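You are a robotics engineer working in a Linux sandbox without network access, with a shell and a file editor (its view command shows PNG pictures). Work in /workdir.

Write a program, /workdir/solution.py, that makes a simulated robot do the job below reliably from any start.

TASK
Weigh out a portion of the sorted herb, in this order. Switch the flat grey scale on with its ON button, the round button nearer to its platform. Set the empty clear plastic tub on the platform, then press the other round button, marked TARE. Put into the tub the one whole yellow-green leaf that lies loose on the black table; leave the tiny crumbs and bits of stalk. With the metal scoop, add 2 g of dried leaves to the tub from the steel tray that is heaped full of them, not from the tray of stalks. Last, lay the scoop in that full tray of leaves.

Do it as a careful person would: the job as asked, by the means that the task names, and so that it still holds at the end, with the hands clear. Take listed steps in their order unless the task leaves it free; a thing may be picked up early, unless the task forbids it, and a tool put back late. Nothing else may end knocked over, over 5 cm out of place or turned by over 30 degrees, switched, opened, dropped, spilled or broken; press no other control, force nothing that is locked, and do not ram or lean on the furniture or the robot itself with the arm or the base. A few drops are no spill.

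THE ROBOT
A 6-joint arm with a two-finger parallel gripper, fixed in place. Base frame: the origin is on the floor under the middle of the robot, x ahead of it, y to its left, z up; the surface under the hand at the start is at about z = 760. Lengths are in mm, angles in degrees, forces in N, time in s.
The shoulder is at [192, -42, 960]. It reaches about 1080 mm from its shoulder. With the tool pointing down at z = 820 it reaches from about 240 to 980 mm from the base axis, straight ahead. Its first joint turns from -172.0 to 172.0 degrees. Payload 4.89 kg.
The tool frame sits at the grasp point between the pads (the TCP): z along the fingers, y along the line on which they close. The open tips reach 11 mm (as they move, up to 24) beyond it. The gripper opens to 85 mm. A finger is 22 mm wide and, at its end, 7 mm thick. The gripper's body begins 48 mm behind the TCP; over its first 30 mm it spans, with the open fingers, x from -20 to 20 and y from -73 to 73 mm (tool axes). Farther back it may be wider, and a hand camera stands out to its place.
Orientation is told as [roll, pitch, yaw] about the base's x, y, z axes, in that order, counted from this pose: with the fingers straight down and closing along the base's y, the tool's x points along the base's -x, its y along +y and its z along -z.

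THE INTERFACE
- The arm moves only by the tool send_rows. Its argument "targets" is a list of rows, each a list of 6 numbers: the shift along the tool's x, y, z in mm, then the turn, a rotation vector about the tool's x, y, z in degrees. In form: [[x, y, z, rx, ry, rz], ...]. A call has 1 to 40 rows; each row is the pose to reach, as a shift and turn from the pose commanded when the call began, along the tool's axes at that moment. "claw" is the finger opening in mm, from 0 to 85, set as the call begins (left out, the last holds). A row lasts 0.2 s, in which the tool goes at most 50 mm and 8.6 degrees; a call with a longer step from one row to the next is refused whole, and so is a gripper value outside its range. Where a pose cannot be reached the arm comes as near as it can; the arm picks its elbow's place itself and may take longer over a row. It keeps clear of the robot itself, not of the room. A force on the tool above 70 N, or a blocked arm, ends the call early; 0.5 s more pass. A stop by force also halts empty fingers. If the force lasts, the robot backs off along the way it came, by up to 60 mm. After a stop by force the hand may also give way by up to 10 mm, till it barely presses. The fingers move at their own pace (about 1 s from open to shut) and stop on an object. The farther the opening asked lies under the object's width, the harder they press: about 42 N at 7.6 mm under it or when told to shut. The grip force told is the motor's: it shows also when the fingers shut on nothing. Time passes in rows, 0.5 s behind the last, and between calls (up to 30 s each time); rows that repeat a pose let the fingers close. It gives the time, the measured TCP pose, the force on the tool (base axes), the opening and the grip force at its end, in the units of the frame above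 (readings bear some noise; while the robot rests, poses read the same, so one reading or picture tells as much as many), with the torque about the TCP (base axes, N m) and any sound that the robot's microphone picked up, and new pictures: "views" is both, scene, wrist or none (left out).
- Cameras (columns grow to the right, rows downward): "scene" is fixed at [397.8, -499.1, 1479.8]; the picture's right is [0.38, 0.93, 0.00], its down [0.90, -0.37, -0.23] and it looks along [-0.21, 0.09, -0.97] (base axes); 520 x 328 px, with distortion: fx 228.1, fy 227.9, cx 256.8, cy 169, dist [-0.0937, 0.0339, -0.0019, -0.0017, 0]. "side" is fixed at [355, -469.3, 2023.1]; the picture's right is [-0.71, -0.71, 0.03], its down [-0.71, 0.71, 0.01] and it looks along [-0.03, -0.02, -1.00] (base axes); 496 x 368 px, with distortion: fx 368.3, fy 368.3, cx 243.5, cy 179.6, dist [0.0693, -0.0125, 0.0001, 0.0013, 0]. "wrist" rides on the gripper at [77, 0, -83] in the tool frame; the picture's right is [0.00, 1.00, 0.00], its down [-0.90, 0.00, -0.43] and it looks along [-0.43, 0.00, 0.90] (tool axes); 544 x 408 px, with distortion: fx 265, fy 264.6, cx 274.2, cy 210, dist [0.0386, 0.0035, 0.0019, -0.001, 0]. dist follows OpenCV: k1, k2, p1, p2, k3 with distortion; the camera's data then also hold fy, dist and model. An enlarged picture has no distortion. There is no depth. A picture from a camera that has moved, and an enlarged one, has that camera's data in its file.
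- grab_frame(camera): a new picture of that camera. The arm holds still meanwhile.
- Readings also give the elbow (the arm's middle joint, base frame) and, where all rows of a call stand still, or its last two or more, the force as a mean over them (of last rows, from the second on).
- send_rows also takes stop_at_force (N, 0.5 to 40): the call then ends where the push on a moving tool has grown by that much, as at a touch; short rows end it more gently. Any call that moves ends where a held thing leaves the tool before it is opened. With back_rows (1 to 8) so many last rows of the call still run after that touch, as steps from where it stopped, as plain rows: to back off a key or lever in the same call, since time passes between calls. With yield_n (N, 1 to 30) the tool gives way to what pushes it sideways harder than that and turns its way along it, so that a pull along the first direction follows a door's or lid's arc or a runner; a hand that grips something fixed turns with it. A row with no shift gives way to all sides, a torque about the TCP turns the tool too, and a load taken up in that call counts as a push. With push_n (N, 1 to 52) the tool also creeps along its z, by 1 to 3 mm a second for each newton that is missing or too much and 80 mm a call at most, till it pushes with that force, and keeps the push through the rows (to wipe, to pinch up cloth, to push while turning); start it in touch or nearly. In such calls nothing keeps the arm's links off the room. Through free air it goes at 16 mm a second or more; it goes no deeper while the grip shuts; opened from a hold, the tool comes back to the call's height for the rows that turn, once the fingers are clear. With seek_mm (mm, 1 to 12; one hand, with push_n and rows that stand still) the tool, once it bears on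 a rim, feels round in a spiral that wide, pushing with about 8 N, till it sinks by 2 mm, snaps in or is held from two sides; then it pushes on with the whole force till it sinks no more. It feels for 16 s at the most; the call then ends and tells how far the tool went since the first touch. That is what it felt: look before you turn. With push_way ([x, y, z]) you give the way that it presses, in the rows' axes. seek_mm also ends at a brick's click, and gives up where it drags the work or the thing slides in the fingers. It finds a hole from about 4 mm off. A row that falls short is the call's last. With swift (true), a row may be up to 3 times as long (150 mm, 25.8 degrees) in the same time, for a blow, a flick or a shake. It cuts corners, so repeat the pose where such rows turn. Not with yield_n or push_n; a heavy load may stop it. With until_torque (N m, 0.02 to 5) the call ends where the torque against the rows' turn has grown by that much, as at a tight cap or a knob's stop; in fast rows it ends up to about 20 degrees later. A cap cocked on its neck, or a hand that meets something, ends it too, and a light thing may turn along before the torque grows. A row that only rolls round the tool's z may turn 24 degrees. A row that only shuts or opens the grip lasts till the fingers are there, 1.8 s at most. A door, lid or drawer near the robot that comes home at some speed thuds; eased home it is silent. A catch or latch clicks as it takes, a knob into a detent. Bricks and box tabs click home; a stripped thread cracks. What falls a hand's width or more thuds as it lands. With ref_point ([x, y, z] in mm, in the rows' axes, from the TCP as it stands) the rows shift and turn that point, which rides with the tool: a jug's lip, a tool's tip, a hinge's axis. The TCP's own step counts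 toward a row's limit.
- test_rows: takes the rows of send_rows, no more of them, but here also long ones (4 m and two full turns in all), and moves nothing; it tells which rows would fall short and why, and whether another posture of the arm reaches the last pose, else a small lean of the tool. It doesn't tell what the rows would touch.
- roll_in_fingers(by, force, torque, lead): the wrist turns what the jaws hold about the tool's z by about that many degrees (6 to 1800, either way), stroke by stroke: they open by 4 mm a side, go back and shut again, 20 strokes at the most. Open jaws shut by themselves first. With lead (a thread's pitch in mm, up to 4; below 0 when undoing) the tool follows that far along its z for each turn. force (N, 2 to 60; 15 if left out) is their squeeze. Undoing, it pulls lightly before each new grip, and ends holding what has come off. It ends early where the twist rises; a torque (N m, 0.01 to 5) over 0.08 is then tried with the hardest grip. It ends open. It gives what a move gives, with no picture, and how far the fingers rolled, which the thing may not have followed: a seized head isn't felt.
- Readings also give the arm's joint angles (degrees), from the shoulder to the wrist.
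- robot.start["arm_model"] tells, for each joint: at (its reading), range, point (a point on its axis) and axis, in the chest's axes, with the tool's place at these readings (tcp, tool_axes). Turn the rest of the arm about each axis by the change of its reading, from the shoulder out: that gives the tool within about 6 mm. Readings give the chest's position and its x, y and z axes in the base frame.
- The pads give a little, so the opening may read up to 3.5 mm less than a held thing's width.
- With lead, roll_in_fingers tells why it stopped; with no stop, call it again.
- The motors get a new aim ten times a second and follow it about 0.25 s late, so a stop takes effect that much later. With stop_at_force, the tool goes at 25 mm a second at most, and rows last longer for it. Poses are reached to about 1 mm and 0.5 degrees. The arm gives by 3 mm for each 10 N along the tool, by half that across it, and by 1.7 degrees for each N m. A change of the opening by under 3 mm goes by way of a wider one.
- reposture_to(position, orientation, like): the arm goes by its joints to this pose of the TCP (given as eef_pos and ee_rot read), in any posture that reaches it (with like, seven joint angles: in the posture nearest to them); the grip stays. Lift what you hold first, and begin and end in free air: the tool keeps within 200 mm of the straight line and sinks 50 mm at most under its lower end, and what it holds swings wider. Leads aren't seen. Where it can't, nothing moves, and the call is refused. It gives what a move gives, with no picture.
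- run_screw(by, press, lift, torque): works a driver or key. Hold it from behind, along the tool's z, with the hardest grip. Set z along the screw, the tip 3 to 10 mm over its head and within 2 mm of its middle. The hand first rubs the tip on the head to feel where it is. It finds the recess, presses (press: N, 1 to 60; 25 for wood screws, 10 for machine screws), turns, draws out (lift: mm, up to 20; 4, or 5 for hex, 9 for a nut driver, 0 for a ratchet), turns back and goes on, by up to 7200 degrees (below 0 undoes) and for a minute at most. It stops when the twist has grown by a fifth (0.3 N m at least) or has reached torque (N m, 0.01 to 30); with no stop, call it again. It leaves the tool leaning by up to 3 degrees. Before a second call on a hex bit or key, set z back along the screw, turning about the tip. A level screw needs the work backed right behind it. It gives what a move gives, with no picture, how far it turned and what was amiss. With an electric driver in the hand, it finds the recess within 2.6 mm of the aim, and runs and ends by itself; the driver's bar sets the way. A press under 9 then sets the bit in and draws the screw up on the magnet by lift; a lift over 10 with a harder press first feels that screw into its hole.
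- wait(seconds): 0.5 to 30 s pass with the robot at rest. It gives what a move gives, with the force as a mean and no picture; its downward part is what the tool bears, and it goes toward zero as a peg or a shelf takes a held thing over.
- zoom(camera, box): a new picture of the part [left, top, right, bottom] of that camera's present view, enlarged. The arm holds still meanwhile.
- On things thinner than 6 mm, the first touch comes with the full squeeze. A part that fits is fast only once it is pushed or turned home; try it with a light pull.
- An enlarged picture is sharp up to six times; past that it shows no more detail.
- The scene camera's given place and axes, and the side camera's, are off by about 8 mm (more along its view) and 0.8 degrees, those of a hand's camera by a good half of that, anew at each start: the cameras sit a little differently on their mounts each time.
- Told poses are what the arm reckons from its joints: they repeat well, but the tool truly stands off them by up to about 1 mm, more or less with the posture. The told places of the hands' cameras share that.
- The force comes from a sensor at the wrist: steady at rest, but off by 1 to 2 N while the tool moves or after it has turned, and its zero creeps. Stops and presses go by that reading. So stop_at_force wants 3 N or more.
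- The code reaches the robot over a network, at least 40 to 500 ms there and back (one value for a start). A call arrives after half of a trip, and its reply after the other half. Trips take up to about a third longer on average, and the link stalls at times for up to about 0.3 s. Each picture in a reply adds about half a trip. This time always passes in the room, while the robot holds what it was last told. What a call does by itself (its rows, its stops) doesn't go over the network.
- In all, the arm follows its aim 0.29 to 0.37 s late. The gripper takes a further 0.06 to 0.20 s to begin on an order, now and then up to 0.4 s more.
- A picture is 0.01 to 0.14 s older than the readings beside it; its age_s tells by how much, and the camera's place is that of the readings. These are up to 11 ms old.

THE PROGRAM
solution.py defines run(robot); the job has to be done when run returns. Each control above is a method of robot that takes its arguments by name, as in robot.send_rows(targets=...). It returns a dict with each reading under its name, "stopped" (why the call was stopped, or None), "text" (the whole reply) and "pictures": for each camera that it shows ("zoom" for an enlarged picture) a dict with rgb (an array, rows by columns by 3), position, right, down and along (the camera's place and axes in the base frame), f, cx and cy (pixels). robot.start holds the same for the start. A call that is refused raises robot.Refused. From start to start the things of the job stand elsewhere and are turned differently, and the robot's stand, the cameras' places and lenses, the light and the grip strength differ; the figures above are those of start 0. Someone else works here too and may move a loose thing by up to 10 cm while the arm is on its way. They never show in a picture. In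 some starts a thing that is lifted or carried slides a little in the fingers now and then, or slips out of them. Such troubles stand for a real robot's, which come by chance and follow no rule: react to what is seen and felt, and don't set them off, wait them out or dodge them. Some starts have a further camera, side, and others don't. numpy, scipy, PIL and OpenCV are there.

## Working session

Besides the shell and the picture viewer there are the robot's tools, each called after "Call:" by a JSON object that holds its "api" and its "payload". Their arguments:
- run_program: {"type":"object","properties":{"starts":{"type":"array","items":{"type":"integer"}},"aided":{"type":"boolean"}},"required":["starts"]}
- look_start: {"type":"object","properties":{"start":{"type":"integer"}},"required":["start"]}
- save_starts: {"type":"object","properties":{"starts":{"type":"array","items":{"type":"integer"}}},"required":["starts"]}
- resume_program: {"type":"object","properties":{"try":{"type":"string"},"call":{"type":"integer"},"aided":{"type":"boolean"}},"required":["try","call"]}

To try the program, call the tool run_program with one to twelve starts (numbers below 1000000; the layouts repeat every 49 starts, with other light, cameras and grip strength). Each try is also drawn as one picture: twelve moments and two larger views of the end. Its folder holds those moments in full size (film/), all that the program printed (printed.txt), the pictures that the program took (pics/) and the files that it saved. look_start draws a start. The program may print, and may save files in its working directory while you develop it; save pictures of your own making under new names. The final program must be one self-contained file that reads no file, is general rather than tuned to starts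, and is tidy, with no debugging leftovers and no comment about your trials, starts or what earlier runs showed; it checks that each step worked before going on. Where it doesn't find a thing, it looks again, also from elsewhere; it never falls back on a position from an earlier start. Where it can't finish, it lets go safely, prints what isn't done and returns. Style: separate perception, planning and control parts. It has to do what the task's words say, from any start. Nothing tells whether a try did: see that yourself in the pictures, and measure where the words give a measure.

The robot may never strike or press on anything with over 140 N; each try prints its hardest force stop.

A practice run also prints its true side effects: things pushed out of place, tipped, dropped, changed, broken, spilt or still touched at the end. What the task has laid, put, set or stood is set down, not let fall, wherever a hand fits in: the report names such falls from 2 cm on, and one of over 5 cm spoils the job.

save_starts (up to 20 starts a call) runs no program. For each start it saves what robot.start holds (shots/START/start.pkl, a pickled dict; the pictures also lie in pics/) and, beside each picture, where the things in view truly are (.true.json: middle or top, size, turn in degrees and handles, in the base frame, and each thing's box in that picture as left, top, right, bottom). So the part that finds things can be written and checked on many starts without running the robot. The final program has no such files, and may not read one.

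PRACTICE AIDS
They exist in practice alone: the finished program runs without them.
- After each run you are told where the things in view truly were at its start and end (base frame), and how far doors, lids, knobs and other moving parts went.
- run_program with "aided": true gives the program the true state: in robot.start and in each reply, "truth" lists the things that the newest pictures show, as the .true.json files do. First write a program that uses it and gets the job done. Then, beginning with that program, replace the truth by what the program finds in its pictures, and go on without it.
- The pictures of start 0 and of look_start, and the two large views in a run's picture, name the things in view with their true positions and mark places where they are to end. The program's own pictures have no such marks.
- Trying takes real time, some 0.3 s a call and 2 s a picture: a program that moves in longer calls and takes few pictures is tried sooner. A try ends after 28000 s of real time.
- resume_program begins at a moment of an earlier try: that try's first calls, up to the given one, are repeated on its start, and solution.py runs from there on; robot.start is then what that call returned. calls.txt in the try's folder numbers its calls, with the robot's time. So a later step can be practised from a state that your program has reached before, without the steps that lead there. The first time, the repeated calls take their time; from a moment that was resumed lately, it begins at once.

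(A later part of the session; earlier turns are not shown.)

Call:
{"api": "run_program", "payload": {"starts": [0,3,7,19,26,35,1,17], "aided": true}}

```text
start 0: the program ran to its end; ended at 154 s after 106 calls; force stops 0; side effects: none; picture: runs/019_start0/film.png
truly, at the start (base frame, mm): scale power button middle [190.0, -564.0, 777.0], slid to -0.0 (shut 0.0, open 2.0); weighing tub middle [-13.0, -790.0, 782.0], turned -51.0 degrees; scale platform top [269.0, -623.0, 781.0], turned -135.0 degrees; scale tare button middle [175.0, -549.0, 777.0], slid to -0.0 (shut 0.0, open 2.0); stemmed leaf middle [353.0, -508.0, 763.0], turned -1.0 degrees; tea scoop middle [479.0, -139.0, 777.0], turned -102.0 degrees; herb tray middle [661.0, -599.0, 782.0], turned -135.0 degrees; herb tray top [661.0, -599.0, 763.0], turned -135.0 degrees; kitchen scale middle [247.0, -601.0, 770.0], turned -135.0 degrees
truly, at the end (base frame, mm): scale power button middle [190.0, -564.0, 777.0], slid to -0.0 (shut 0.0, open 2.0); weighing tub middle [271.0, -625.0, 803.0], turned -45.0 degrees; scale platform top [269.0, -623.0, 781.0], turned -135.0 degrees; scale tare button middle [175.0, -549.0, 777.0], slid to -0.0 (shut 0.0, open 2.0); stemmed leaf middle [353.0, -508.0, 763.0], turned -1.0 degrees; tea scoop middle [479.0, -139.0, 777.0], turned -102.0 degrees; herb tray middle [661.0, -599.0, 782.0], turned -135.0 degrees; herb tray top [661.0, -599.0, 763.0], turned -135.0 degrees; kitchen scale middle [247.0, -601.0, 770.0], turned -135.0 degrees; leaf crumb middle [297.0, -764.0, 761.0], turned -125.0 degrees; stalk end middle [389.0, -604.0, 761.0], turned 15.0 degrees; leaf crumb middle [447.0, -574.0, 761.0], turned -85.0 degrees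; stalk tray middle [517.0, -779.0, 782.0], turned -135.0 degrees; leaf crumb middle [489.0, -503.0, 761.0], turned 25.0 degrees; small screw lid middle [85.0, -919.0, 767.0], turned -135.0 degrees; syrup pump middle [264.0, -1084.0, 924.0], slid to -0.0 (shut 0.0, open 13.0)
truly, parts that move: scale power button slides from 0 (shut) to 2 (open) mm: -0 at the start, -0 to 1.3 on the way, -0 at the end; scale tare button slides from 0 (shut) to 2 (open) mm: -0 at the start, -0 to -0 on the way, -0 at the end; syrup pump slides from 0 (shut) to 13 (open) mm: -0 at the start, -0 to -0 on the way, -0 at the end
FAILED the scale was not where it had been 153.8

start 3: the program ran to its end; ended at 144 s after 113 calls; force stops 0; side effects: none; picture: runs/019_start3/film.png
truly, at the start (base frame, mm): weighing tub middle [10.0, -629.0, 782.0], turned 127.0 degrees; scale platform top [305.0, -588.0, 781.0], turned -135.0 degrees; stemmed leaf middle [404.0, -453.0, 763.0], turned -30.0 degrees; tea scoop middle [595.0, -220.0, 777.0], turned -52.0 degrees; herb tray middle [697.0, -564.0, 782.0], turned -135.0 degrees; herb tray top [697.0, -564.0, 763.0], turned -135.0 degrees; stalk end middle [552.0, -422.0, 761.0], turned -100.0 degrees; leaf crumb middle [482.0, -539.0, 761.0], turned -85.0 degrees; leaf jar middle [834.0, -351.0, 886.0], turned -123.0 degrees; stalk end middle [424.0, -569.0, 761.0], turned 15.0 degrees; kitchen scale middle [283.0, -566.0, 770.0], turned -135.0 degrees
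truly, at the end (base frame, mm): scale power button middle [226.0, -529.0, 777.0], slid to -0.0 (shut 0.0, open 2.0); weighing tub middle [307.0, -589.0, 803.0], turned 134.0 degrees; scale platform top [305.0, -588.0, 781.0], turned -135.0 degrees; scale tare button middle [210.0, -514.0, 777.0], slid to -0.0 (shut 0.0, open 2.0); stemmed leaf middle [404.0, -453.0, 763.0], turned -30.0 degrees; tea scoop middle [595.0, -220.0, 777.0], turned -52.0 degrees; herb tray middle [697.0, -564.0, 782.0], turned -135.0 degrees; herb tray top [697.0, -564.0, 763.0], turned -135.0 degrees; kitchen scale middle [283.0, -566.0, 770.0], turned -135.0 degrees; stalk end middle [424.0, -569.0, 761.0], turned 15.0 degrees; leaf crumb middle [482.0, -539.0, 761.0], turned -85.0 degrees; stalk tray middle [552.0, -744.0, 782.0], turned -135.0 degrees; small screw lid middle [120.0, -884.0, 767.0], turned -135.0 degrees; leaf crumb middle [525.0, -468.0, 761.0], turned 25.0 degrees; syrup pump middle [299.0, -1048.0, 924.0], slid to -0.0 (shut 0.0, open 13.0); open packing jar middle [113.0, -983.0, 812.0], turned -120.0 degrees
truly, parts that move: scale power button slides from 0 (shut) to 2 (open) mm: -0 at the start, -0 to 1.2 on the way, -0 at the end; scale tare button slides from 0 (shut) to 2 (open) mm: -0 at the start, -0 to -0 on the way, -0 at the end; syrup pump slides from 0 (shut) to 13 (open) mm: -0 at the start, -0 to -0 on the way, -0 at the end
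FAILED the scale was not where it had been 144.4

start 7: the program ran to its end; ended at 133 s after 91 calls; force stops 0; side effects: none; picture: runs/019_start7/film.png
truly, at the start (base frame, mm): scale power button middle [584.0, -265.0, 777.0], slid to -0.0 (shut 0.0, open 2.0); weighing tub middle [524.0, -568.0, 782.0], turned -118.0 degrees; scale platform top [681.0, -250.0, 781.0], turned -90.0 degrees; scale tare button middle [562.0, -265.0, 777.0], slid to -0.0 (shut 0.0, open 2.0); stemmed leaf middle [573.0, -134.0, 763.0], turned -165.0 degrees; tea scoop middle [617.0, 23.0, 777.0], turned 150.0 degrees; herb tray middle [941.0, 44.0, 782.0], turned -90.0 degrees; herb tray top [941.0, 44.0, 763.0], turned -90.0 degrees; kitchen scale middle [650.0, -250.0, 770.0], turned -90.0 degrees
truly, at the end (base frame, mm): scale power button middle [584.0, -265.0, 777.0], slid to -0.0 (shut 0.0, open 2.0); weighing tub middle [684.0, -251.0, 803.0], turned 180.0 degrees; scale platform top [681.0, -250.0, 781.0], turned -90.0 degrees; scale tare button middle [562.0, -265.0, 777.0], slid to -0.0 (shut 0.0, open 2.0); stemmed leaf middle [573.0, -134.0, 763.0], turned -165.0 degrees; tea scoop middle [617.0, 23.0, 777.0], turned 150.0 degrees; herb tray middle [941.0, 44.0, 782.0], turned -90.0 degrees; herb tray top [941.0, 44.0, 763.0], turned -90.0 degrees; kitchen scale middle [650.0, -250.0, 770.0], turned -90.0 degrees; leaf crumb middle [800.0, -330.0, 761.0], turned -80.0 degrees; stalk end middle [752.0, -152.0, 761.0], turned 60.0 degrees; leaf crumb middle [772.0, -90.0, 761.0], turned -40.0 degrees; stalk tray middle [966.0, -185.0, 782.0], turned -90.0 degrees; stalk end middle [739.0, 42.0, 761.0], turned -55.0 degrees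; small screw lid middle [760.0, -590.0, 767.0], turned -90.0 degrees; syrup pump middle [1003.0, -580.0, 924.0], slid to -0.0 (shut 0.0, open 13.0)
truly, parts that move: scale power button slides from 0 (shut) to 2 (open) mm: -0 at the start, -0 to 1.2 on the way, -0 at the end; scale tare button slides from 0 (shut) to 2 (open) mm: -0 at the start, -0 to -0 on the way, -0 at the end; syrup pump slides from 0 (shut) to 13 (open) mm: -0 at the start, -0 to -0 on the way, -0 at the end
FAILED the scale was not where it had been 132.5

start 19: the program ran to its end; ended at 162 s after 83 calls; force stops 0; side effects: none; picture: runs/019_start19/film.png
truly, at the start (base frame, mm): weighing tub middle [524.0, -605.0, 782.0], turned -100.0 degrees; scale platform top [631.0, -250.0, 781.0], turned -90.0 degrees; scale tare button middle [512.0, -265.0, 777.0], slid to -0.0 (shut 0.0, open 2.0); stemmed leaf middle [538.0, -29.0, 763.0], turned 157.0 degrees; tea scoop middle [568.0, -108.0, 777.0], turned 7.0 degrees; herb tray middle [891.0, 44.0, 782.0], turned -90.0 degrees; herb tray top [891.0, 44.0, 763.0], turned -90.0 degrees
truly, at the end (base frame, mm): scale power button middle [534.0, -265.0, 777.0], slid to -0.0 (shut 0.0, open 2.0); weighing tub middle [634.0, -249.0, 803.0], turned 0.0 degrees; scale platform top [631.0, -250.0, 781.0], turned -90.0 degrees; scale tare button middle [512.0, -265.0, 777.0], slid to -0.0 (shut 0.0, open 2.0); stemmed leaf middle [538.0, -29.0, 763.0], turned 157.0 degrees; tea scoop middle [568.0, -108.0, 777.0], turned 7.0 degrees; herb tray middle [891.0, 44.0, 782.0], turned -90.0 degrees; herb tray top [891.0, 44.0, 763.0], turned -90.0 degrees; kitchen scale middle [600.0, -250.0, 770.0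], turned -90.0 degrees; stalk end middle [702.0, -152.0, 761.0], turned 60.0 degrees; leaf crumb middle [722.0, -90.0, 761.0], turned -40.0 degrees; stalk tray middle [916.0, -185.0, 782.0], turned -90.0 degrees; stalk end middle [689.0, 42.0, 761.0], turned -55.0 degrees; small screw lid middle [710.0, -590.0, 767.0], turned -90.0 degrees; syrup pump middle [953.0, -580.0, 924.0], slid to -0.0 (shut 0.0, open 13.0); ikat cloth middle [1103.0, -290.0, 1099.0], its own corners [[1108.0, 308.0, 770.0], [1103.0, -916.0, 768.0], [1106.0, -930.0, 1422.0], [1106.0, 423.0, 1422.0]], 3% lying open
truly, parts that move: scale tare button slides from 0 (shut) to 2 (open) mm: -0 at the start, -0 to -0 on the way, -0 at the end; scale power button slides from 0 (shut) to 2 (open) mm: -0 at the start, -0 to 1.3 on the way, -0 at the end; syrup pump slides from 0 (shut) to 13 (open) mm: -0 at the start, -0 to -0 on the way, -0 at the end
FAILED the scale was not where it had been 162.0

start 26: the program ran to its end; ended at 149 s after 88 calls; force stops 0; side effects: none; picture: runs/019_start26/film.png
truly, at the start (base frame, mm): scale power button middle [226.0, -529.0, 777.0], slid to -0.0 (shut 0.0, open 2.0); weighing tub middle [33.0, -650.0, 782.0], turned 175.0 degrees; scale platform top [305.0, -588.0, 781.0], turned -135.0 degrees; scale tare button middle [210.0, -514.0, 777.0], slid to -0.0 (shut 0.0, open 2.0); stemmed leaf middle [348.0, -469.0, 763.0], turned 124.0 degrees; tea scoop middle [424.0, -297.0, 777.0], turned -47.0 degrees; herb tray middle [697.0, -563.0, 782.0], turned -135.0 degrees; herb tray top [697.0, -563.0, 763.0], turned -135.0 degrees
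truly, at the end (base frame, mm): scale power button middle [226.0, -529.0, 777.0], slid to -0.0 (shut 0.0, open 2.0); weighing tub middle [307.0, -588.0, 803.0], turned 135.0 degrees; scale platform top [305.0, -588.0, 781.0], turned -135.0 degrees; scale tare button middle [210.0, -514.0, 777.0], slid to -0.0 (shut 0.0, open 2.0); stemmed leaf middle [348.0, -469.0, 763.0], turned 124.0 degrees; tea scoop middle [424.0, -297.0, 777.0], turned -47.0 degrees; herb tray middle [697.0, -563.0, 782.0], turned -135.0 degrees; herb tray top [697.0, -563.0, 763.0], turned -135.0 degrees; kitchen scale middle [283.0, -566.0, 770.0], turned -135.0 degrees; stalk end middle [425.0, -569.0, 761.0], turned 15.0 degrees; leaf crumb middle [482.0, -539.0, 761.0], turned -85.0 degrees; stalk tray middle [552.0, -743.0, 782.0], turned -135.0 degrees; stalk end middle [552.0, -422.0, 761.0], turned -100.0 degrees; small screw lid middle [120.0, -884.0, 767.0], turned -135.0 degrees; ikat cloth middle [611.0, -950.0, 1099.0], its own corners [[1037.0, -530.0, 770.0], [168.0, -1393.0, 768.0], [160.0, -1405.0, 1422.0], [1117.0, -448.0, 1422.0]], 3% lying open
truly, parts that move: scale power button slides from 0 (shut) to 2 (open) mm: -0 at the start, -0 to 1.2 on the way, -0 at the end; scale tare button slides from 0 (shut) to 2 (open) mm: -0 at the start, -0 to -0 on the way, -0 at the end
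FAILED the scale was not where it had been 149.1

start 35: the program ran to its end; ended at 138 s after 93 calls; force stops 0; side effects: none; picture: runs/019_start35/film.png
truly, at the start (base frame, mm): scale power button middle [584.0, -315.0, 777.0], slid to -0.0 (shut 0.0, open 2.0); weighing tub middle [533.0, -573.0, 782.0], turned 60.0 degrees; scale platform top [681.0, -300.0, 781.0], turned -90.0 degrees; scale tare button middle [562.0, -315.0, 777.0], slid to -0.0 (shut 0.0, open 2.0); stemmed leaf middle [705.0, -177.0, 763.0], turned 18.0 degrees; tea scoop middle [666.0, -28.0, 777.0], turned 71.0 degrees; herb tray middle [941.0, -6.0, 782.0], turned -90.0 degrees; herb tray top [941.0, -6.0, 763.0], turned -90.0 degrees; stalk end middle [739.0, -8.0, 761.0], turned -55.0 degrees; stalk end middle [752.0, -202.0, 761.0], turned 60.0 degrees; kitchen scale middle [650.0, -300.0, 770.0], turned -90.0 degrees; stalk end middle [740.0, 164.0, 761.0], turned 10.0 degrees; leaf jar middle [888.0, 241.0, 886.0], turned -78.0 degrees; stalk tray middle [966.0, -235.0, 782.0], turned -90.0 degrees
truly, at the end (base frame, mm): scale power button middle [584.0, -315.0, 777.0], slid to -0.0 (shut 0.0, open 2.0); weighing tub middle [683.0, -299.0, 803.0], turned 1.0 degrees; scale platform top [681.0, -300.0, 781.0], turned -90.0 degrees; scale tare button middle [562.0, -315.0, 777.0], slid to -0.0 (shut 0.0, open 2.0); stemmed leaf middle [705.0, -177.0, 763.0], turned 18.0 degrees; tea scoop middle [666.0, -28.0, 777.0], turned 71.0 degrees; herb tray middle [941.0, -6.0, 782.0], turned -90.0 degrees; herb tray top [941.0, -6.0, 763.0], turned -90.0 degrees; kitchen scale middle [650.0, -300.0, 770.0], turned -90.0 degrees; stalk end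 middle [752.0, -202.0, 761.0], turned 60.0 degrees; leaf crumb middle [772.0, -140.0, 761.0], turned -40.0 degrees; stalk tray middle [966.0, -235.0, 782.0], turned -90.0 degrees; leaf crumb middle [752.0, -60.0, 761.0], turned 70.0 degrees; small screw lid middle [760.0, -640.0, 767.0], turned -90.0 degrees; syrup pump middle [1003.0, -630.0, 924.0], slid to -0.0 (shut 0.0, open 13.0); open packing jar middle [825.0, -715.0, 812.0], turned -75.0 degrees
truly, parts that move: scale power button slides from 0 (shut) to 2 (open) mm: -0 at the start, -0 to 1.4 on the way, -0 at the end; scale tare button slides from 0 (shut) to 2 (open) mm: -0 at the start, -0 to -0 on the way, -0 at the end; syrup pump slides from 0 (shut) to 13 (open) mm: -0 at the start, -0 to -0 on the way, -0 at the end
FAILED the scale was not where it had been 137.6

start 1: the program ran to its end; ended at 142 s after 91 calls; force stops 0; side effects: none; picture: runs/019_start1/film.png
truly, at the start (base frame, mm): scale power button middle [484.0, -315.0, 777.0], slid to -0.0 (shut 0.0, open 2.0); weighing tub middle [484.0, -551.0, 782.0], turned 96.0 degrees; scale platform top [581.0, -300.0, 781.0], turned -90.0 degrees; scale tare button middle [462.0, -315.0, 777.0], slid to -0.0 (shut 0.0, open 2.0); stemmed leaf middle [605.0, -164.0, 763.0], turned -108.0 degrees; tea scoop middle [438.0, -159.0, 777.0], turned -4.0 degrees; herb tray middle [841.0, -6.0, 782.0], turned -90.0 degrees; herb tray top [841.0, -6.0, 763.0], turned -90.0 degrees; kitchen scale middle [550.0, -300.0, 770.0], turned -90.0 degrees; small screw lid middle [660.0, -640.0, 767.0], turned -90.0 degrees
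truly, at the end (base frame, mm): scale power button middle [484.0, -315.0, 777.0], slid to -0.0 (shut 0.0, open 2.0); weighing tub middle [584.0, -300.0, 803.0], turned 180.0 degrees; scale platform top [581.0, -300.0, 781.0], turned -90.0 degrees; scale tare button middle [462.0, -315.0, 777.0], slid to -0.0 (shut 0.0, open 2.0); stemmed leaf middle [605.0, -164.0, 763.0], turned -108.0 degrees; tea scoop middle [438.0, -159.0, 777.0], turned -4.0 degrees; herb tray middle [841.0, -6.0, 782.0], turned -90.0 degrees; herb tray top [841.0, -6.0, 763.0], turned -90.0 degrees; kitchen scale middle [550.0, -300.0, 770.0], turned -90.0 degrees; stalk end middle [652.0, -202.0, 761.0], turned 60.0 degrees; leaf crumb middle [700.0, -380.0, 761.0], turned -80.0 degrees; leaf crumb middle [672.0, -140.0, 761.0], turned -40.0 degrees; stalk tray middle [866.0, -235.0, 782.0], turned -90.0 degrees; stalk end middle [639.0, -8.0, 761.0], turned -55.0 degrees; small screw lid middle [660.0, -640.0, 767.0], turned -90.0 degrees; syrup pump middle [903.0, -630.0, 924.0], slid to -0.0 (shut 0.0, open 13.0)
truly, parts that move: scale power button slides from 0 (shut) to 2 (open) mm: -0 at the start, -0 to 1.3 on the way, -0 at the end; scale tare button slides from 0 (shut) to 2 (open) mm: -0 at the start, -0 to -0 on the way, -0 at the end; syrup pump slides from 0 (shut) to 13 (open) mm: -0 at the start, -0 to -0 on the way, -0 at the end
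FAILED the scale was not where it had been 141.7

start 17: the program ran to its end; ended at 149 s after 96 calls; force stops 0; side effects: none; picture: runs/019_start17/film.png
truly, at the start (base frame, mm): scale power button middle [190.0, -635.0, 777.0], slid to -0.0 (shut 0.0, open 2.0); weighing tub middle [-1.0, -849.0, 782.0], turned 35.0 degrees; scale platform top [270.0, -694.0, 781.0], turned -135.0 degrees; scale tare button middle [175.0, -620.0, 777.0], slid to -0.0 (shut 0.0, open 2.0); stemmed leaf middle [387.0, -470.0, 763.0], turned -19.0 degrees; tea scoop middle [411.0, -336.0, 777.0], turned -38.0 degrees; herb tray middle [661.0, -670.0, 782.0], turned -135.0 degrees; herb tray top [661.0, -670.0, 763.0], turned -135.0 degrees; kitchen scale middle [248.0, -672.0, 770.0], turned -135.0 degrees
truly, at the end (base frame, mm): scale power button middle [190.0, -635.0, 777.0], slid to -0.0 (shut 0.0, open 2.0); weighing tub middle [271.0, -694.0, 803.0], turned 135.0 degrees; scale platform top [270.0, -694.0, 781.0], turned -135.0 degrees; scale tare button middle [175.0, -620.0, 777.0], slid to -0.0 (shut 0.0, open 2.0); stemmed leaf middle [387.0, -470.0, 763.0], turned -19.0 degrees; tea scoop middle [411.0, -336.0, 777.0], turned -38.0 degrees; herb tray middle [661.0, -670.0, 782.0], turned -135.0 degrees; herb tray top [661.0, -670.0, 763.0], turned -135.0 degrees; kitchen scale middle [248.0, -672.0, 770.0], turned -135.0 degrees; stalk end middle [389.0, -675.0, 761.0], turned 15.0 degrees; leaf crumb middle [447.0, -645.0, 761.0], turned -85.0 degrees; stalk tray middle [517.0, -849.0, 782.0], turned -135.0 degrees; leaf crumb middle [489.0, -574.0, 761.0], turned 25.0 degrees; small screw lid middle [85.0, -990.0, 767.0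], turned -135.0 degrees; syrup pump middle [264.0, -1154.0, 924.0], slid to -0.0 (shut 0.0, open 13.0); open packing jar middle [78.0, -1089.0, 812.0], turned -120.0 degrees
truly, parts that move: scale power button slides from 0 (shut) to 2 (open) mm: -0 at the start, -0 to 1.2 on the way, -0 at the end; scale tare button slides from 0 (shut) to 2 (open) mm: -0 at the start, -0 to -0 on the way, -0 at the end; syrup pump slides from 0 (shut) to 13 (open) mm: -0 at the start, -0 to -0 on the way, -0 at the end
FAILED the scale was not where it had been 148.6
```

```bash
cd /workdir && head -70 runs/019_start7/log.txt | cut -c1-170; grep -h -A3 "> press" runs/019_start*/log.txt | grep find_scale | awk '{print $NF}' | tr '\n' ' '
```

```text
0s #0 > survey
1s #2 p1   find_scale = P(681,-260,0 y0 p0 r0 s0.75)
1s #2 p1   find_scale = P(689,-251,0 y0 p0 r0 s0.64)
1s #2 p1   find_scale = P(679,-244,0 y-0 p0 r0 s0.79)
1s #2 > study_scale
5s #4 p2   find_scale = P(677,-244,0 y0 p0 r0 s0.80)
8s #6 p3   find_scale = P(677,-256,0 y0 p0 r0 s0.65)
12s #8 p4   find_scale = P(677,-244,0 y1 p0 r0 s0.67)
16s #10 p5   find_scale = P(687,-244,0 y0 p0 r0 s0.67)
17s #12 p6   find_scale = P(687,-243,0 y0 p0 r0 s0.66)
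17s #12 p6   calibrate = [[-3.7, 4.3, 4.7, 0.0, -0.4, 0.6],P(683,-250,0 y-1 p0 r0 s0.82)]
17s #12 p6   study_scale = True
17s #12 > find_trays
     no: would fall short: row 3 (row 3: joint 3 at its end (1 is at the shoulder); short by 119.0 mm and 24.0 degrees;
     no: would fall short: row 4, 5, 6, 7, 8 (row 4: joint 6 at its end (1 is at the shoulder); short by 37.0 mm and 23
21s #16 p7   find_trays = [P(943,43,0 y-1 p0 r0 s1.00),P(966,-187,0 y-1 p0 r0 s0.26)]
21s #16 > switch_on
25s #18 p8   find_scale = P(683,-252,0 y-1 p0 r0 s0.86)
25s #19 p9   read_display = blank
25s #19 > press
27s #21 p10   find_scale = P(683,-251,0 y-0 p0 r0 s0.81)
29s #22 p11   find_scale = P(683,-251,0 y360 p0 r0 s0.79)
   stop: stopped in row 10: the force on the tool changed by as much as was asked; the commanded po [585.2, -265.6, 800.7] [0.1, 0.1, 1.4]
    ['heard: click']
34s #24 p12   press = view
36s #26 p13   read_display = 0
36s #26 > place_tub
36s #26 > seek tub
     no: would fall short: row 3 (row 3: joint 3 at its end (1 is at the shoulder); short by 9.0 mm and 2.0 degrees; no
     no: would fall short: row 4, 5, 6, 8 (row 4: joint 6 at its end (1 is at the shoulder); short by 4.0 mm and 4.0 de
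39s #30 p14   find_tub = P(524,-568,0 y61 p0 r0 s0.88)
42s #32 p15   find_tub = P(525,-568,0 y61 p0 r0 s0.89)
42s #32 p15   seek = P(525,-568,0 y61 p0 r0 s0.89)
42s #32 > tub_is_on_platform
42s #32 p15   tub_is_on_platform = False
42s #32 > close_in tub
     no: would fall short: row 9, 10 (row 9: joint 6 at its end (1 is at the shoulder); short by 14.0 mm and 26.0 degre
     no: would fall short: row 4, 5, 6, 12, 13 (row 4: joint 6 at its end (1 is at the shoulder); short by 15.0 mm and 
45s #37 p16   find_tub = P(525,-568,0 y61 p0 r0 s0.85)
49s #38 p17   find_tub = P(525,-569,0 y61 p0 r0 s0.82)
52s #39 p18   find_tub = P(525,-568,0 y61 p0 r0 s0.72)
52s #39 p18   close_in = [Grasp(Pose[491.1, -629.6, 804.7][167.0, 0.0, 150.9] c-190 fTrue),P(525,-568,0 y61 p0 r0 s0.72)]
54s #40 p18   grip = 7.20
   stop: stopped in row 13: the force on the tool changed by as much as was asked; the commanded po [613.0, -250.8, 825.8] [0.3, 0.5, 0.1]
64s #44 p18   grip = 30.00
66s #45 > seek tub
70s #47 p19   find_tub = P(685,-250,21 y-1 p0 r0 s0.74)
70s #47 p19   seek = P(685,-250,21 y-1 p0 r0 s0.74)
70s #47 > tub_is_on_platform
70s #47 p19   tub_is_on_platform = True
70s #47 > tare
73s #49 p20   find_scale = P(683,-251,0 y-1 p0 r0 s0.78)
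73s #50 p21   read_display = 22
73s #50 > press
75s #52 p22   find_scale = P(683,-251,0 y-1 p0 r0 s0.74)
77s #53 p23   find_scale = None
77s #53 > seek scale
82s #56 p24   find_scale = None
84s #58 p25   find_scale = P(683,-250,0 y-1 p0 r0 s0.75)
84s #58 p25   seek = P(683,-250,0 y-1 p0 r0 s0.75)
84s #58 press raised Mishap('the scale was not where it had been')
84s #58 > let_go
86s #59 p25   grip = 84.80
86s #59 > press
88s #61 p26   find_scale = P(681,-255,0 y357 p0 r0 s0.52)
90s #62 p27   find_scale = None
90s #62 > seek scale
94s #65 p28   find_scale = P(686,-250,0 y-1 p0 r0 s0.52)
94s #65 p28   seek = P(686,-250,0 y-1 p0 r0 s0.52)
94s #65 press raised Mishap('the scale was not where it had been')
s0.80) s0.79) s0.75) None s0.75) None s0.74) None s0.74) None s0.75) None s0.75) s0.57) s0.75) s0.58) s0.68) None s0.67) None s0.68) None s0.69) None s0.69) None s0.76) s0.73) s0.67) None s0.68) None s0.65) None s0.68) None s0.65) None s0.79) s0.76) s0.71) None s0.71) None s0.71) None s0.71) None s0.72) None s0.69) s0.78) s0.72) None s0.70) s0.49) s0.71) None s0.70) None s0.71) s0.49) s0.78) s0.75) s0.70) None s0.45) None s0.69) None s0.69) None s0.58) s0.42) s0.74) s0.75) s0.68) None s0.70) None s0.69) None s0.70) None s0.70) None s0.81) s0.79) s0.74) None s0.52) None s0.73) None s0.51) None s0.51) None 
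```

```bash
cd /workdir && ls && wc -l src/*.py dev/*.py && cat build.sh && cat src/a_geometry.py src/b_vision.py
```

```text
__pycache__
build.sh
dev
pics
runs
shots
solution.py
src
start0
tools
view
   102 src/a_geometry.py
   264 src/b_vision.py
   216 src/c_things.py
   233 src/d_planning.py
   144 src/e_control.py
   304 src/f_job.py
    62 dev/aid.py
    41 dev/aid2.py
    18 dev/e1.py
    24 dev/e10.py
    33 dev/e11.py
    52 dev/e12.py
    36 dev/e13.py
    59 dev/e14.py
    90 dev/e15.py
     9 dev/e16.py
    47 dev/e2.py
    18 dev/e3.py
    23 dev/e4.py
    17 dev/e5.py
    16 dev/e6.py
     5 dev/e7.py
    26 dev/e8.py
    25 dev/e9.py
    51 dev/lib0.py
   163 dev/old_control.py
     6 dev/r1.py
  2084 total
#!/bin/sh
cd /workdir; cat src/*.py $(for f in "$@"; do echo dev/$f.py; done) > solution.py; python3 -m py_compile solution.py && wc -l solution.py
"""Weighs out 2 g of dried herb: scale on, tub on it, tare, one leaf, scooped leaves, scoop into the tray.

Lengths are in mm, angles in degrees, forces in N and masses in g, all in the robot's base frame.
"""
from dataclasses import dataclass, replace
from typing import Callable, NamedTuple

import cv2
import numpy as np
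from scipy import fft
from scipy.spatial.transform import Rotation

# ======================================================================================================
# Geometry
# ======================================================================================================

TABLE_Z = 760.0
UP = np.array([0.0, 0.0, 1.0])
TOOL_DOWN = np.diag([-1.0, 1.0, -1.0])
LENS_IN_TOOL = np.array([77.0, 0.0, -83.0])


def turn(axes, degrees):
    return Rotation.from_euler(axes, degrees, degrees=True).as_matrix()


def angle_between(axes, other):
    return float(np.degrees(np.arccos(np.clip((np.trace(axes.T @ other) - 1) / 2, -1, 1))))


def wrap(angle, period=360.0):
    return (angle + period / 2) % period - period / 2


def toward(heading):
    return np.array([np.cos(np.radians(heading)), np.sin(np.radians(heading)), 0.0])


def heading_of(vector):
    return float(np.degrees(np.arctan2(vector[1], vector[0])))


def tool_axes(heading, lean=0.0, roll=0.0):
    """Tool pointing down with its camera side toward `heading`; `lean` swings the fingertips that way."""
    return turn("z", heading + 180) @ TOOL_DOWN @ turn("y", lean) @ turn("x", roll)


class Pose(NamedTuple):
    position: np.ndarray
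    axes: np.ndarray

    def at(self, local):
        return np.asarray(local, float) @ self.axes.T + self.position

    def __matmul__(self, inner):
        return Pose(self.at(inner.position), self.axes @ inner.axes)

    @property
    def inverse(self):
        return Pose(-self.position @ self.axes, self.axes.T)

    def shifted(self, offset):
        return Pose(self.position + offset, self.axes)


def pose_of(reply):
    return Pose(np.array(reply["eef_pos"], float), turn("xyz", reply["ee_rot"]) @ TOOL_DOWN)


@dataclass
class Place:
    """Where a thing lies, and how well it matched its model there."""
    x: float
    y: float
    z: float = TABLE_Z
    yaw: float = 0.0
    pitch: float = 0.0
    roll: float = 0.0
    score: float = 0.0

    @property
    def origin(self):
        return np.array([self.x, self.y, self.z])

    @property
    def pose(self):
        return Pose(self.origin, turn("ZYX", [self.yaw, self.pitch, self.roll]))

    def at(self, local):
        return self.pose.at(local)

    def local(self, point):
        return self.pose.inverse.at(point)

    def distance(self, other):
        return float(np.hypot(self.x - other.x, self.y - other.y))

    def turned_like(self, other):
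        """The same place of a thing that looks alike from both ends, with the yaw nearer to the other's."""
        if abs(wrap(self.yaw - other.yaw)) <= 90:
            return self
        return replace(self, yaw=wrap(self.yaw + 180), pitch=-self.pitch, roll=-self.roll)


# ======================================================================================================
# Perception: cameras and outline matching
# ======================================================================================================

class View:
    """One picture and the camera that took it. `tool` and `opening` are given for the hand's camera."""

    def __init__(self, picture, tool=None, opening=85.0, mount=np.zeros(6)):
        self.rgb = np.ascontiguousarray(picture["rgb"], np.uint8)
        self.size = np.array(self.rgb.shape[1::-1])
        self.focal = np.array([picture["f"], picture.get("fy", picture["f"])], float)
        self.middle = np.array([picture["cx"], picture["cy"]], float)
        self.dist = np.array(picture.get("dist", np.zeros(5)), float)
        self.told_origin = np.array(picture["position"], float)
        self.told_axes = Rotation.from_matrix(
            np.column_stack([picture["right"], picture["down"], picture["along"]])).as_matrix()
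        self.tool = tool
        self.remount(mount)
        self.blur = max(1.0, self.focal[0] / 700)
        self.shade = cv2.GaussianBlur(np.log(self.rgb.mean(axis=2, dtype=np.float32) + 25), (0, 0), 0.6 * self.blur)
        self.clear = np.ones(self.shade.shape, np.uint8)
        if tool is not None:
            for part in finger_hulls(opening):
                self.hide(tool.at(part))

    def remount(self, mount):
        """Corrects the told camera by a shift (mm) and a turn (degrees) along its own axes."""
        self.origin = self.told_origin + self.told_axes @ mount[:3]
        self.axes = self.told_axes @ cv2.Rodrigues(np.radians(mount[3:]))[0]

    def hide(self, points):
        """Leaves out the part of the picture that a convex body covers."""
        corners = np.clip(self.project(points), -3000, 3000).astype(np.int32)
        cv2.fillConvexPoly(self.clear, cv2.convexHull(corners), 0)

    def project(self, points):
        local = (np.asarray(points, float) - self.origin) @ self.axes
        flat = local[..., :2] / np.maximum(local[..., 2:], 1e-3)
        if self.dist.any():
            x, y = flat[..., 0], flat[..., 1]
            square = np.minimum(x * x + y * y, 2.5)
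            k1, k2, p1, p2, _ = self.dist
            radial = 1 + k1 * square + k2 * square ** 2
            x, y = np.clip(x, -2, 2), np.clip(y, -2, 2)
            flat = flat * radial[..., None] + np.stack([2 * p1 * x * y + p2 * (square + 2 * x * x),
                                                        p1 * (square + 2 * y * y) + 2 * p2 * x * y], -1)
        return self.middle + self.focal * flat

    def sample(self, image, pixels, blend=cv2.INTER_LINEAR):
        grid = np.atleast_2d(np.clip(pixels, -1e4, 1e4)).astype(np.float32)
        found = cv2.remap(image, grid.reshape(-1, grid.shape[-2], 2), None, blend, borderMode=cv2.BORDER_REPLICATE)
        return found.reshape(np.shape(pixels)[:-1] + image.shape[2:])

    def shows(self, pixels):
        inside = np.all((pixels > 2) & (pixels < self.size - 3), axis=-1)
        return inside & (self.sample(self.clear, pixels, cv2.INTER_NEAREST) > 0)

    def on_table(self):
        """The spot of the table that lies in the middle of the picture's free part."""
        ray = self.axes @ [0, 0 if self.tool is None else -0.2, 1]
        return Place(*(self.origin + ray * (TABLE_Z - self.origin[2]) / min(ray[2], -0.3))[:2])

    def mm_per_pixel(self, point):
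        return float(np.linalg.norm(point - self.origin) / self.focal[0])

    def flatten(self, image, points):
        """The image at a grid of points in space, and where that is in sight."""
        pixels = self.project(points)
        step = np.linalg.norm(points[0, 1] - points[0, 0]) / self.mm_per_pixel(points.mean(axis=(0, 1)))
        if step > 1.3:
            image = cv2.GaussianBlur(image, (0, 0), 0.4 * step)
        return self.sample(image, pixels), self.shows(pixels)


def box_corners(x, y, z):
    return np.array(np.meshgrid(x, y, z), float).reshape(3, -1).T


def finger_hulls(opening):
    """Convex bodies in the tool frame that hold the two fingers and their links."""
    half, tip = opening / 2, 25 - 13 * (opening / 85) ** 2
    for side in (-1, 1):
        yield np.vstack([box_corners((-12, 13), (side * (half - 2), side * (half + 11)), (tip,)),
                         box_corners((-12, 13), (side * (half - 2), side * (half + 18)), (tip - 22, tip - 45))])
        yield np.vstack([box_corners((-14, 14), (side * half, side * (half + 32)), (tip - 42,)),
                         box_corners((-18, 18), (side * (half - 15), side * 70), (-62,))])


def grid_on(place, x, y, step, height):
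    """Points on a level plane of a thing's own frame; rows run along its y, columns along its x."""
    xs, ys = np.meshgrid(np.arange(x[0], x[1] + step / 2, step), np.arange(y[0], y[1] + step / 2, step))
    return place.at(np.stack([xs, ys, np.full_like(xs, height)], -1))


@dataclass
class Outline:
    """Points on a thing's edges, the outward direction at each, and which side is brighter (0: either)."""
    points: np.ndarray
    outward: np.ndarray
    along: np.ndarray
    inner_brighter: np.ndarray

    @classmethod
    def through(cls, corners, inner_brighter=0, spacing=4.0):
        """An open line through the corners, which has the inside on its left as seen from above."""
        corners = np.asarray(corners, float)
        way = np.r_[0, np.cumsum(np.linalg.norm(np.diff(corners, axis=0), axis=1))]
        ends = np.linspace(0, way[-1], max(2, int(round(way[-1] / spacing)) + 1))
        line = np.column_stack([np.interp(ends, way, column) for column in corners.T])
        along = np.diff(line, axis=0)
        along /= np.linalg.norm(along, axis=1, keepdims=True)
        return cls((line[1:] + line[:-1]) / 2, np.cross(along, UP), along, np.full(len(along), float(inner_brighter)))

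    @classmethod
    def rounded(cls, x, y, radius, height, inner_brighter=0, spacing=4.0):
        corners = []
        for quarter, (cx, cy) in enumerate([(x[1] - radius, y[1] - radius), (x[0] + radius, y[1] - radius),
                                            (x[0] + radius, y[0] + radius), (x[1] - radius, y[0] + radius)]):
            corners += [[cx, cy, height] + radius * toward(90 * quarter + angle) for angle in range(0, 91, 10)]
        return cls.through(corners + corners[:1], inner_brighter, spacing)

    def __add__(self, other):
        return Outline(*(np.concatenate(pair) for pair in zip(vars(self).values(), vars(other).values())))

    def placed(self, pose):
        return Outline(pose.at(self.points), self.outward @ pose.axes.T, self.along @ pose.axes.T, self.inner_brighter)


def edge_field(view, points):
    """Per grid point: the direction of the edge there and its doubled angle, both fading for weak edges."""
    shade, seen = view.flatten(view.shade, points)
    gx, gy = (cv2.Sobel(shade, cv2.CV_32F, *order, scale=0.125) for order in ((1, 0), (0, 1)))
    size = np.sqrt(gx * gx + gy * gy + 0.03 ** 2)
    seen = cv2.erode(seen.astype(np.uint8), np.ones((3, 3), np.uint8))
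    gx, gy = gx / size * seen, gy / size * seen
    return np.dstack([gx, gy, gx * gx - gy * gy, 2 * gx * gy])


def search(views, outline, near, reach, headings, step, count):
    """The places within `reach` of `near`, and as high and tilted, where an outline best matches the views."""
    outline = outline.placed(replace(near, x=0, y=0, z=0, yaw=0).pose)
    levels = np.round(outline.points[:, 2] / 15)
    radius = int(np.linalg.norm(outline.points[:, :2], axis=1).max() / step) + 2
    cells = int(reach / step)
    side = cv2.getOptimalDFTSize(2 * (cells + radius) + 1)
    span = np.array([-cells - radius, side - 1 - cells - radius]) * step
    spectra = {}
    for level in np.unique(levels):
        points = grid_on(Place(*near.origin), span, span, step, outline.points[levels == level, 2].mean())
        spectra[level] = fft.rfft2(np.mean([edge_field(view, points) for view in views], axis=0), axes=(0, 1))
    best = np.full((2 * cells + 1,) * 2, -np.inf)
    best_heading = np.zeros_like(best)
    for heading in headings:
        turned, total = outline.placed(Pose(np.zeros(3), turn("z", heading))), 0
        nx, ny = (turned.outward[:, :2] / np.linalg.norm(turned.outward[:, :2], axis=1, keepdims=True)).T
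        either = turned.inner_brighter == 0
        weights = np.column_stack([-nx * turned.inner_brighter, -ny * turned.inner_brighter,
                                   (nx * nx - ny * ny) * either, 2 * nx * ny * either])
        column, row = np.round(turned.points[:, :2] / step).astype(int).T + radius
        for level, spectrum in spectra.items():
            stencil, chosen = np.zeros((side, side, 4), np.float32), levels == level
            np.add.at(stencil, (row[chosen], column[chosen]), weights[chosen])
            total = total + (spectrum * fft.rfft2(stencil, axes=(0, 1)).conj()).sum(axis=2)
        match = fft.irfft2(total, (side, side))[:len(best), :len(best)] / len(levels)
        best_heading[match > best] = heading
        best = np.maximum(best, match)
    places = []
    for _ in range(count):
        row, column = np.unravel_index(np.argmax(best), best.shape)
        places.append(replace(near, x=near.x + (column - cells) * step, y=near.y + (row - cells) * step,
                              yaw=best_heading[row, column]))
        cv2.circle(best, (int(column), int(row)), int(20 / step), -1.0, -1)
    return places


def nearest_edges(view, outline, reach):
    """For each outline point in sight: the nearest fitting edge, its normal in the picture and its strength."""
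    pixels = view.project(outline.points)
    along = view.project(outline.points + outline.along) - pixels
    along /= np.linalg.norm(along, axis=1, keepdims=True) + 1e-9
    normals = along[:, ::-1] * [1, -1]
    outward = np.sum((view.project(outline.points + outline.outward) - pixels) * normals, axis=1)
    normals *= np.where(outward < 0, -1, 1)[:, None]
    unit = view.blur
    reach = max(reach / view.mm_per_pixel(outline.points.mean(axis=0)), 1.2 * unit)
    offsets = np.arange(-np.ceil(2 * reach / unit) - 2, np.ceil(2 * reach / unit) + 3) * unit / 2
    line = pixels[:, None] + offsets[:, None] * normals[:, None]
    strips = [view.sample(view.shade, line + side * unit * along[:, None]) for side in (-1.5, 0, 1.5)]
    profile = np.mean(strips, axis=0)
    fall = profile[:, :-2] - profile[:, 2:]
    slant = np.abs(strips[0] - strips[2])[:, 1:-1] / 3
    fall = np.where(outline.inner_brighter[:, None] == 0, np.abs(fall), fall * outline.inner_brighter[:, None])
    before, peak, after = fall[:, :-2], fall[:, 1:-1], fall[:, 2:]
    strength = np.clip(peak - slant[:, 1:-1], 0, None) * (peak >= before) * (peak >= after)
    strength /= strength + 0.02
    best = np.argmax(strength * np.exp(-0.5 * (offsets[2:-2] / reach) ** 2), axis=1)
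    pick = np.arange(len(best)), best
    nudge = (after - before)[pick] / (2 * (2 * peak - before - after)[pick] + 1e-9)
    found = offsets[2:-2][best] + np.clip(nudge, -0.5, 0.5) * unit / 2
    seen = view.shows(pixels) & view.shows(line[:, 0]) & view.shows(line[:, -1])
    return pixels + found[:, None] * normals, normals, strength[pick] * seen, seen


def fit(views, shape, guess, slack, reaches=(8, 5, 3, 2, 1.5)):
    """Adjusts numbers until the outline shape(numbers) lies on the views' edges; `slack` is their leeway."""
    guess, numbers = np.array(guess, float), np.array(guess, float)
    for reach in reaches:
        outline = shape(numbers)
        edges = [nearest_edges(view, outline, reach) for view in views]
        softness = [max(0.35 * reach / view.mm_per_pixel(outline.points.mean(axis=0)), 0.5 * view.blur)
                    for view in views]
        strength = np.concatenate([edge[2] for edge in edges])

        def misses(trial):
            points = shape(trial).points
            return np.concatenate([np.sum((view.project(points) - edge[0]) * edge[1], axis=1) / soft
                                   for view, edge, soft in zip(views, edges, softness)])

        miss = misses(numbers)
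        slopes = np.column_stack([(misses(numbers + 0.01 * step) - miss) / 0.01 for step in np.diag(slack)])
        drift, change = (numbers - guess) / slack, np.zeros(len(guess))
        for _ in range(4):
            weights = 0.2 * strength / (1 + (miss + slopes @ change) ** 2)
            change = -np.linalg.solve(slopes.T @ (slopes * weights[:, None]) + np.eye(len(guess)),
                                      slopes.T @ (weights * miss) + drift)
        numbers = numbers + change * slack
    shape(numbers)
    return numbers


def agreement(views, outline):
    """How well an outline lies on the views' edges, from 0 to 1; less where under half of it is in sight."""
    total = shown = 0.0
    for view in views:
        edges, _, strength, seen = nearest_edges(view, outline, 1.5)
        miss = np.linalg.norm(edges - view.project(outline.points), axis=1)
        leeway = max(0.8 * view.blur, 1.0 / view.mm_per_pixel(outline.points.mean(axis=0)))
        total += np.sum(strength * np.exp(-0.5 * (miss / leeway) ** 2))
        shown += seen.sum()
    return float(total / max(shown, 0.5 * len(outline.points)))


def refine(views, outline, place, reaches=(8, 5, 3, 2, 1.5), **leeway):
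    """Fits a thing's x, y and yaw to the views, and also its z, pitch or roll where they are given leeway."""
    leeway = dict(x=10.0, y=10.0, yaw=8.0) | leeway

    def moved(numbers):
        return replace(place, **dict(zip(leeway, map(float, numbers))))

    found = moved(fit(views, lambda numbers: outline.placed(moved(numbers).pose),
                      [getattr(place, name) for name in leeway], np.array(list(leeway.values())), reaches))
    return replace(found, score=agreement(views, outline.placed(found.pose)))


def best_first(places):
    return sorted(places, key=lambda place: -place.score)


def locate(views, outline, near, reach, headings, step=3.0, count=4):
    """Searches for an outline and refines the best matches."""
    rough = search(views, outline, near, reach, headings, step, count)
    return best_first(refine(views, outline, place) for place in rough)
```

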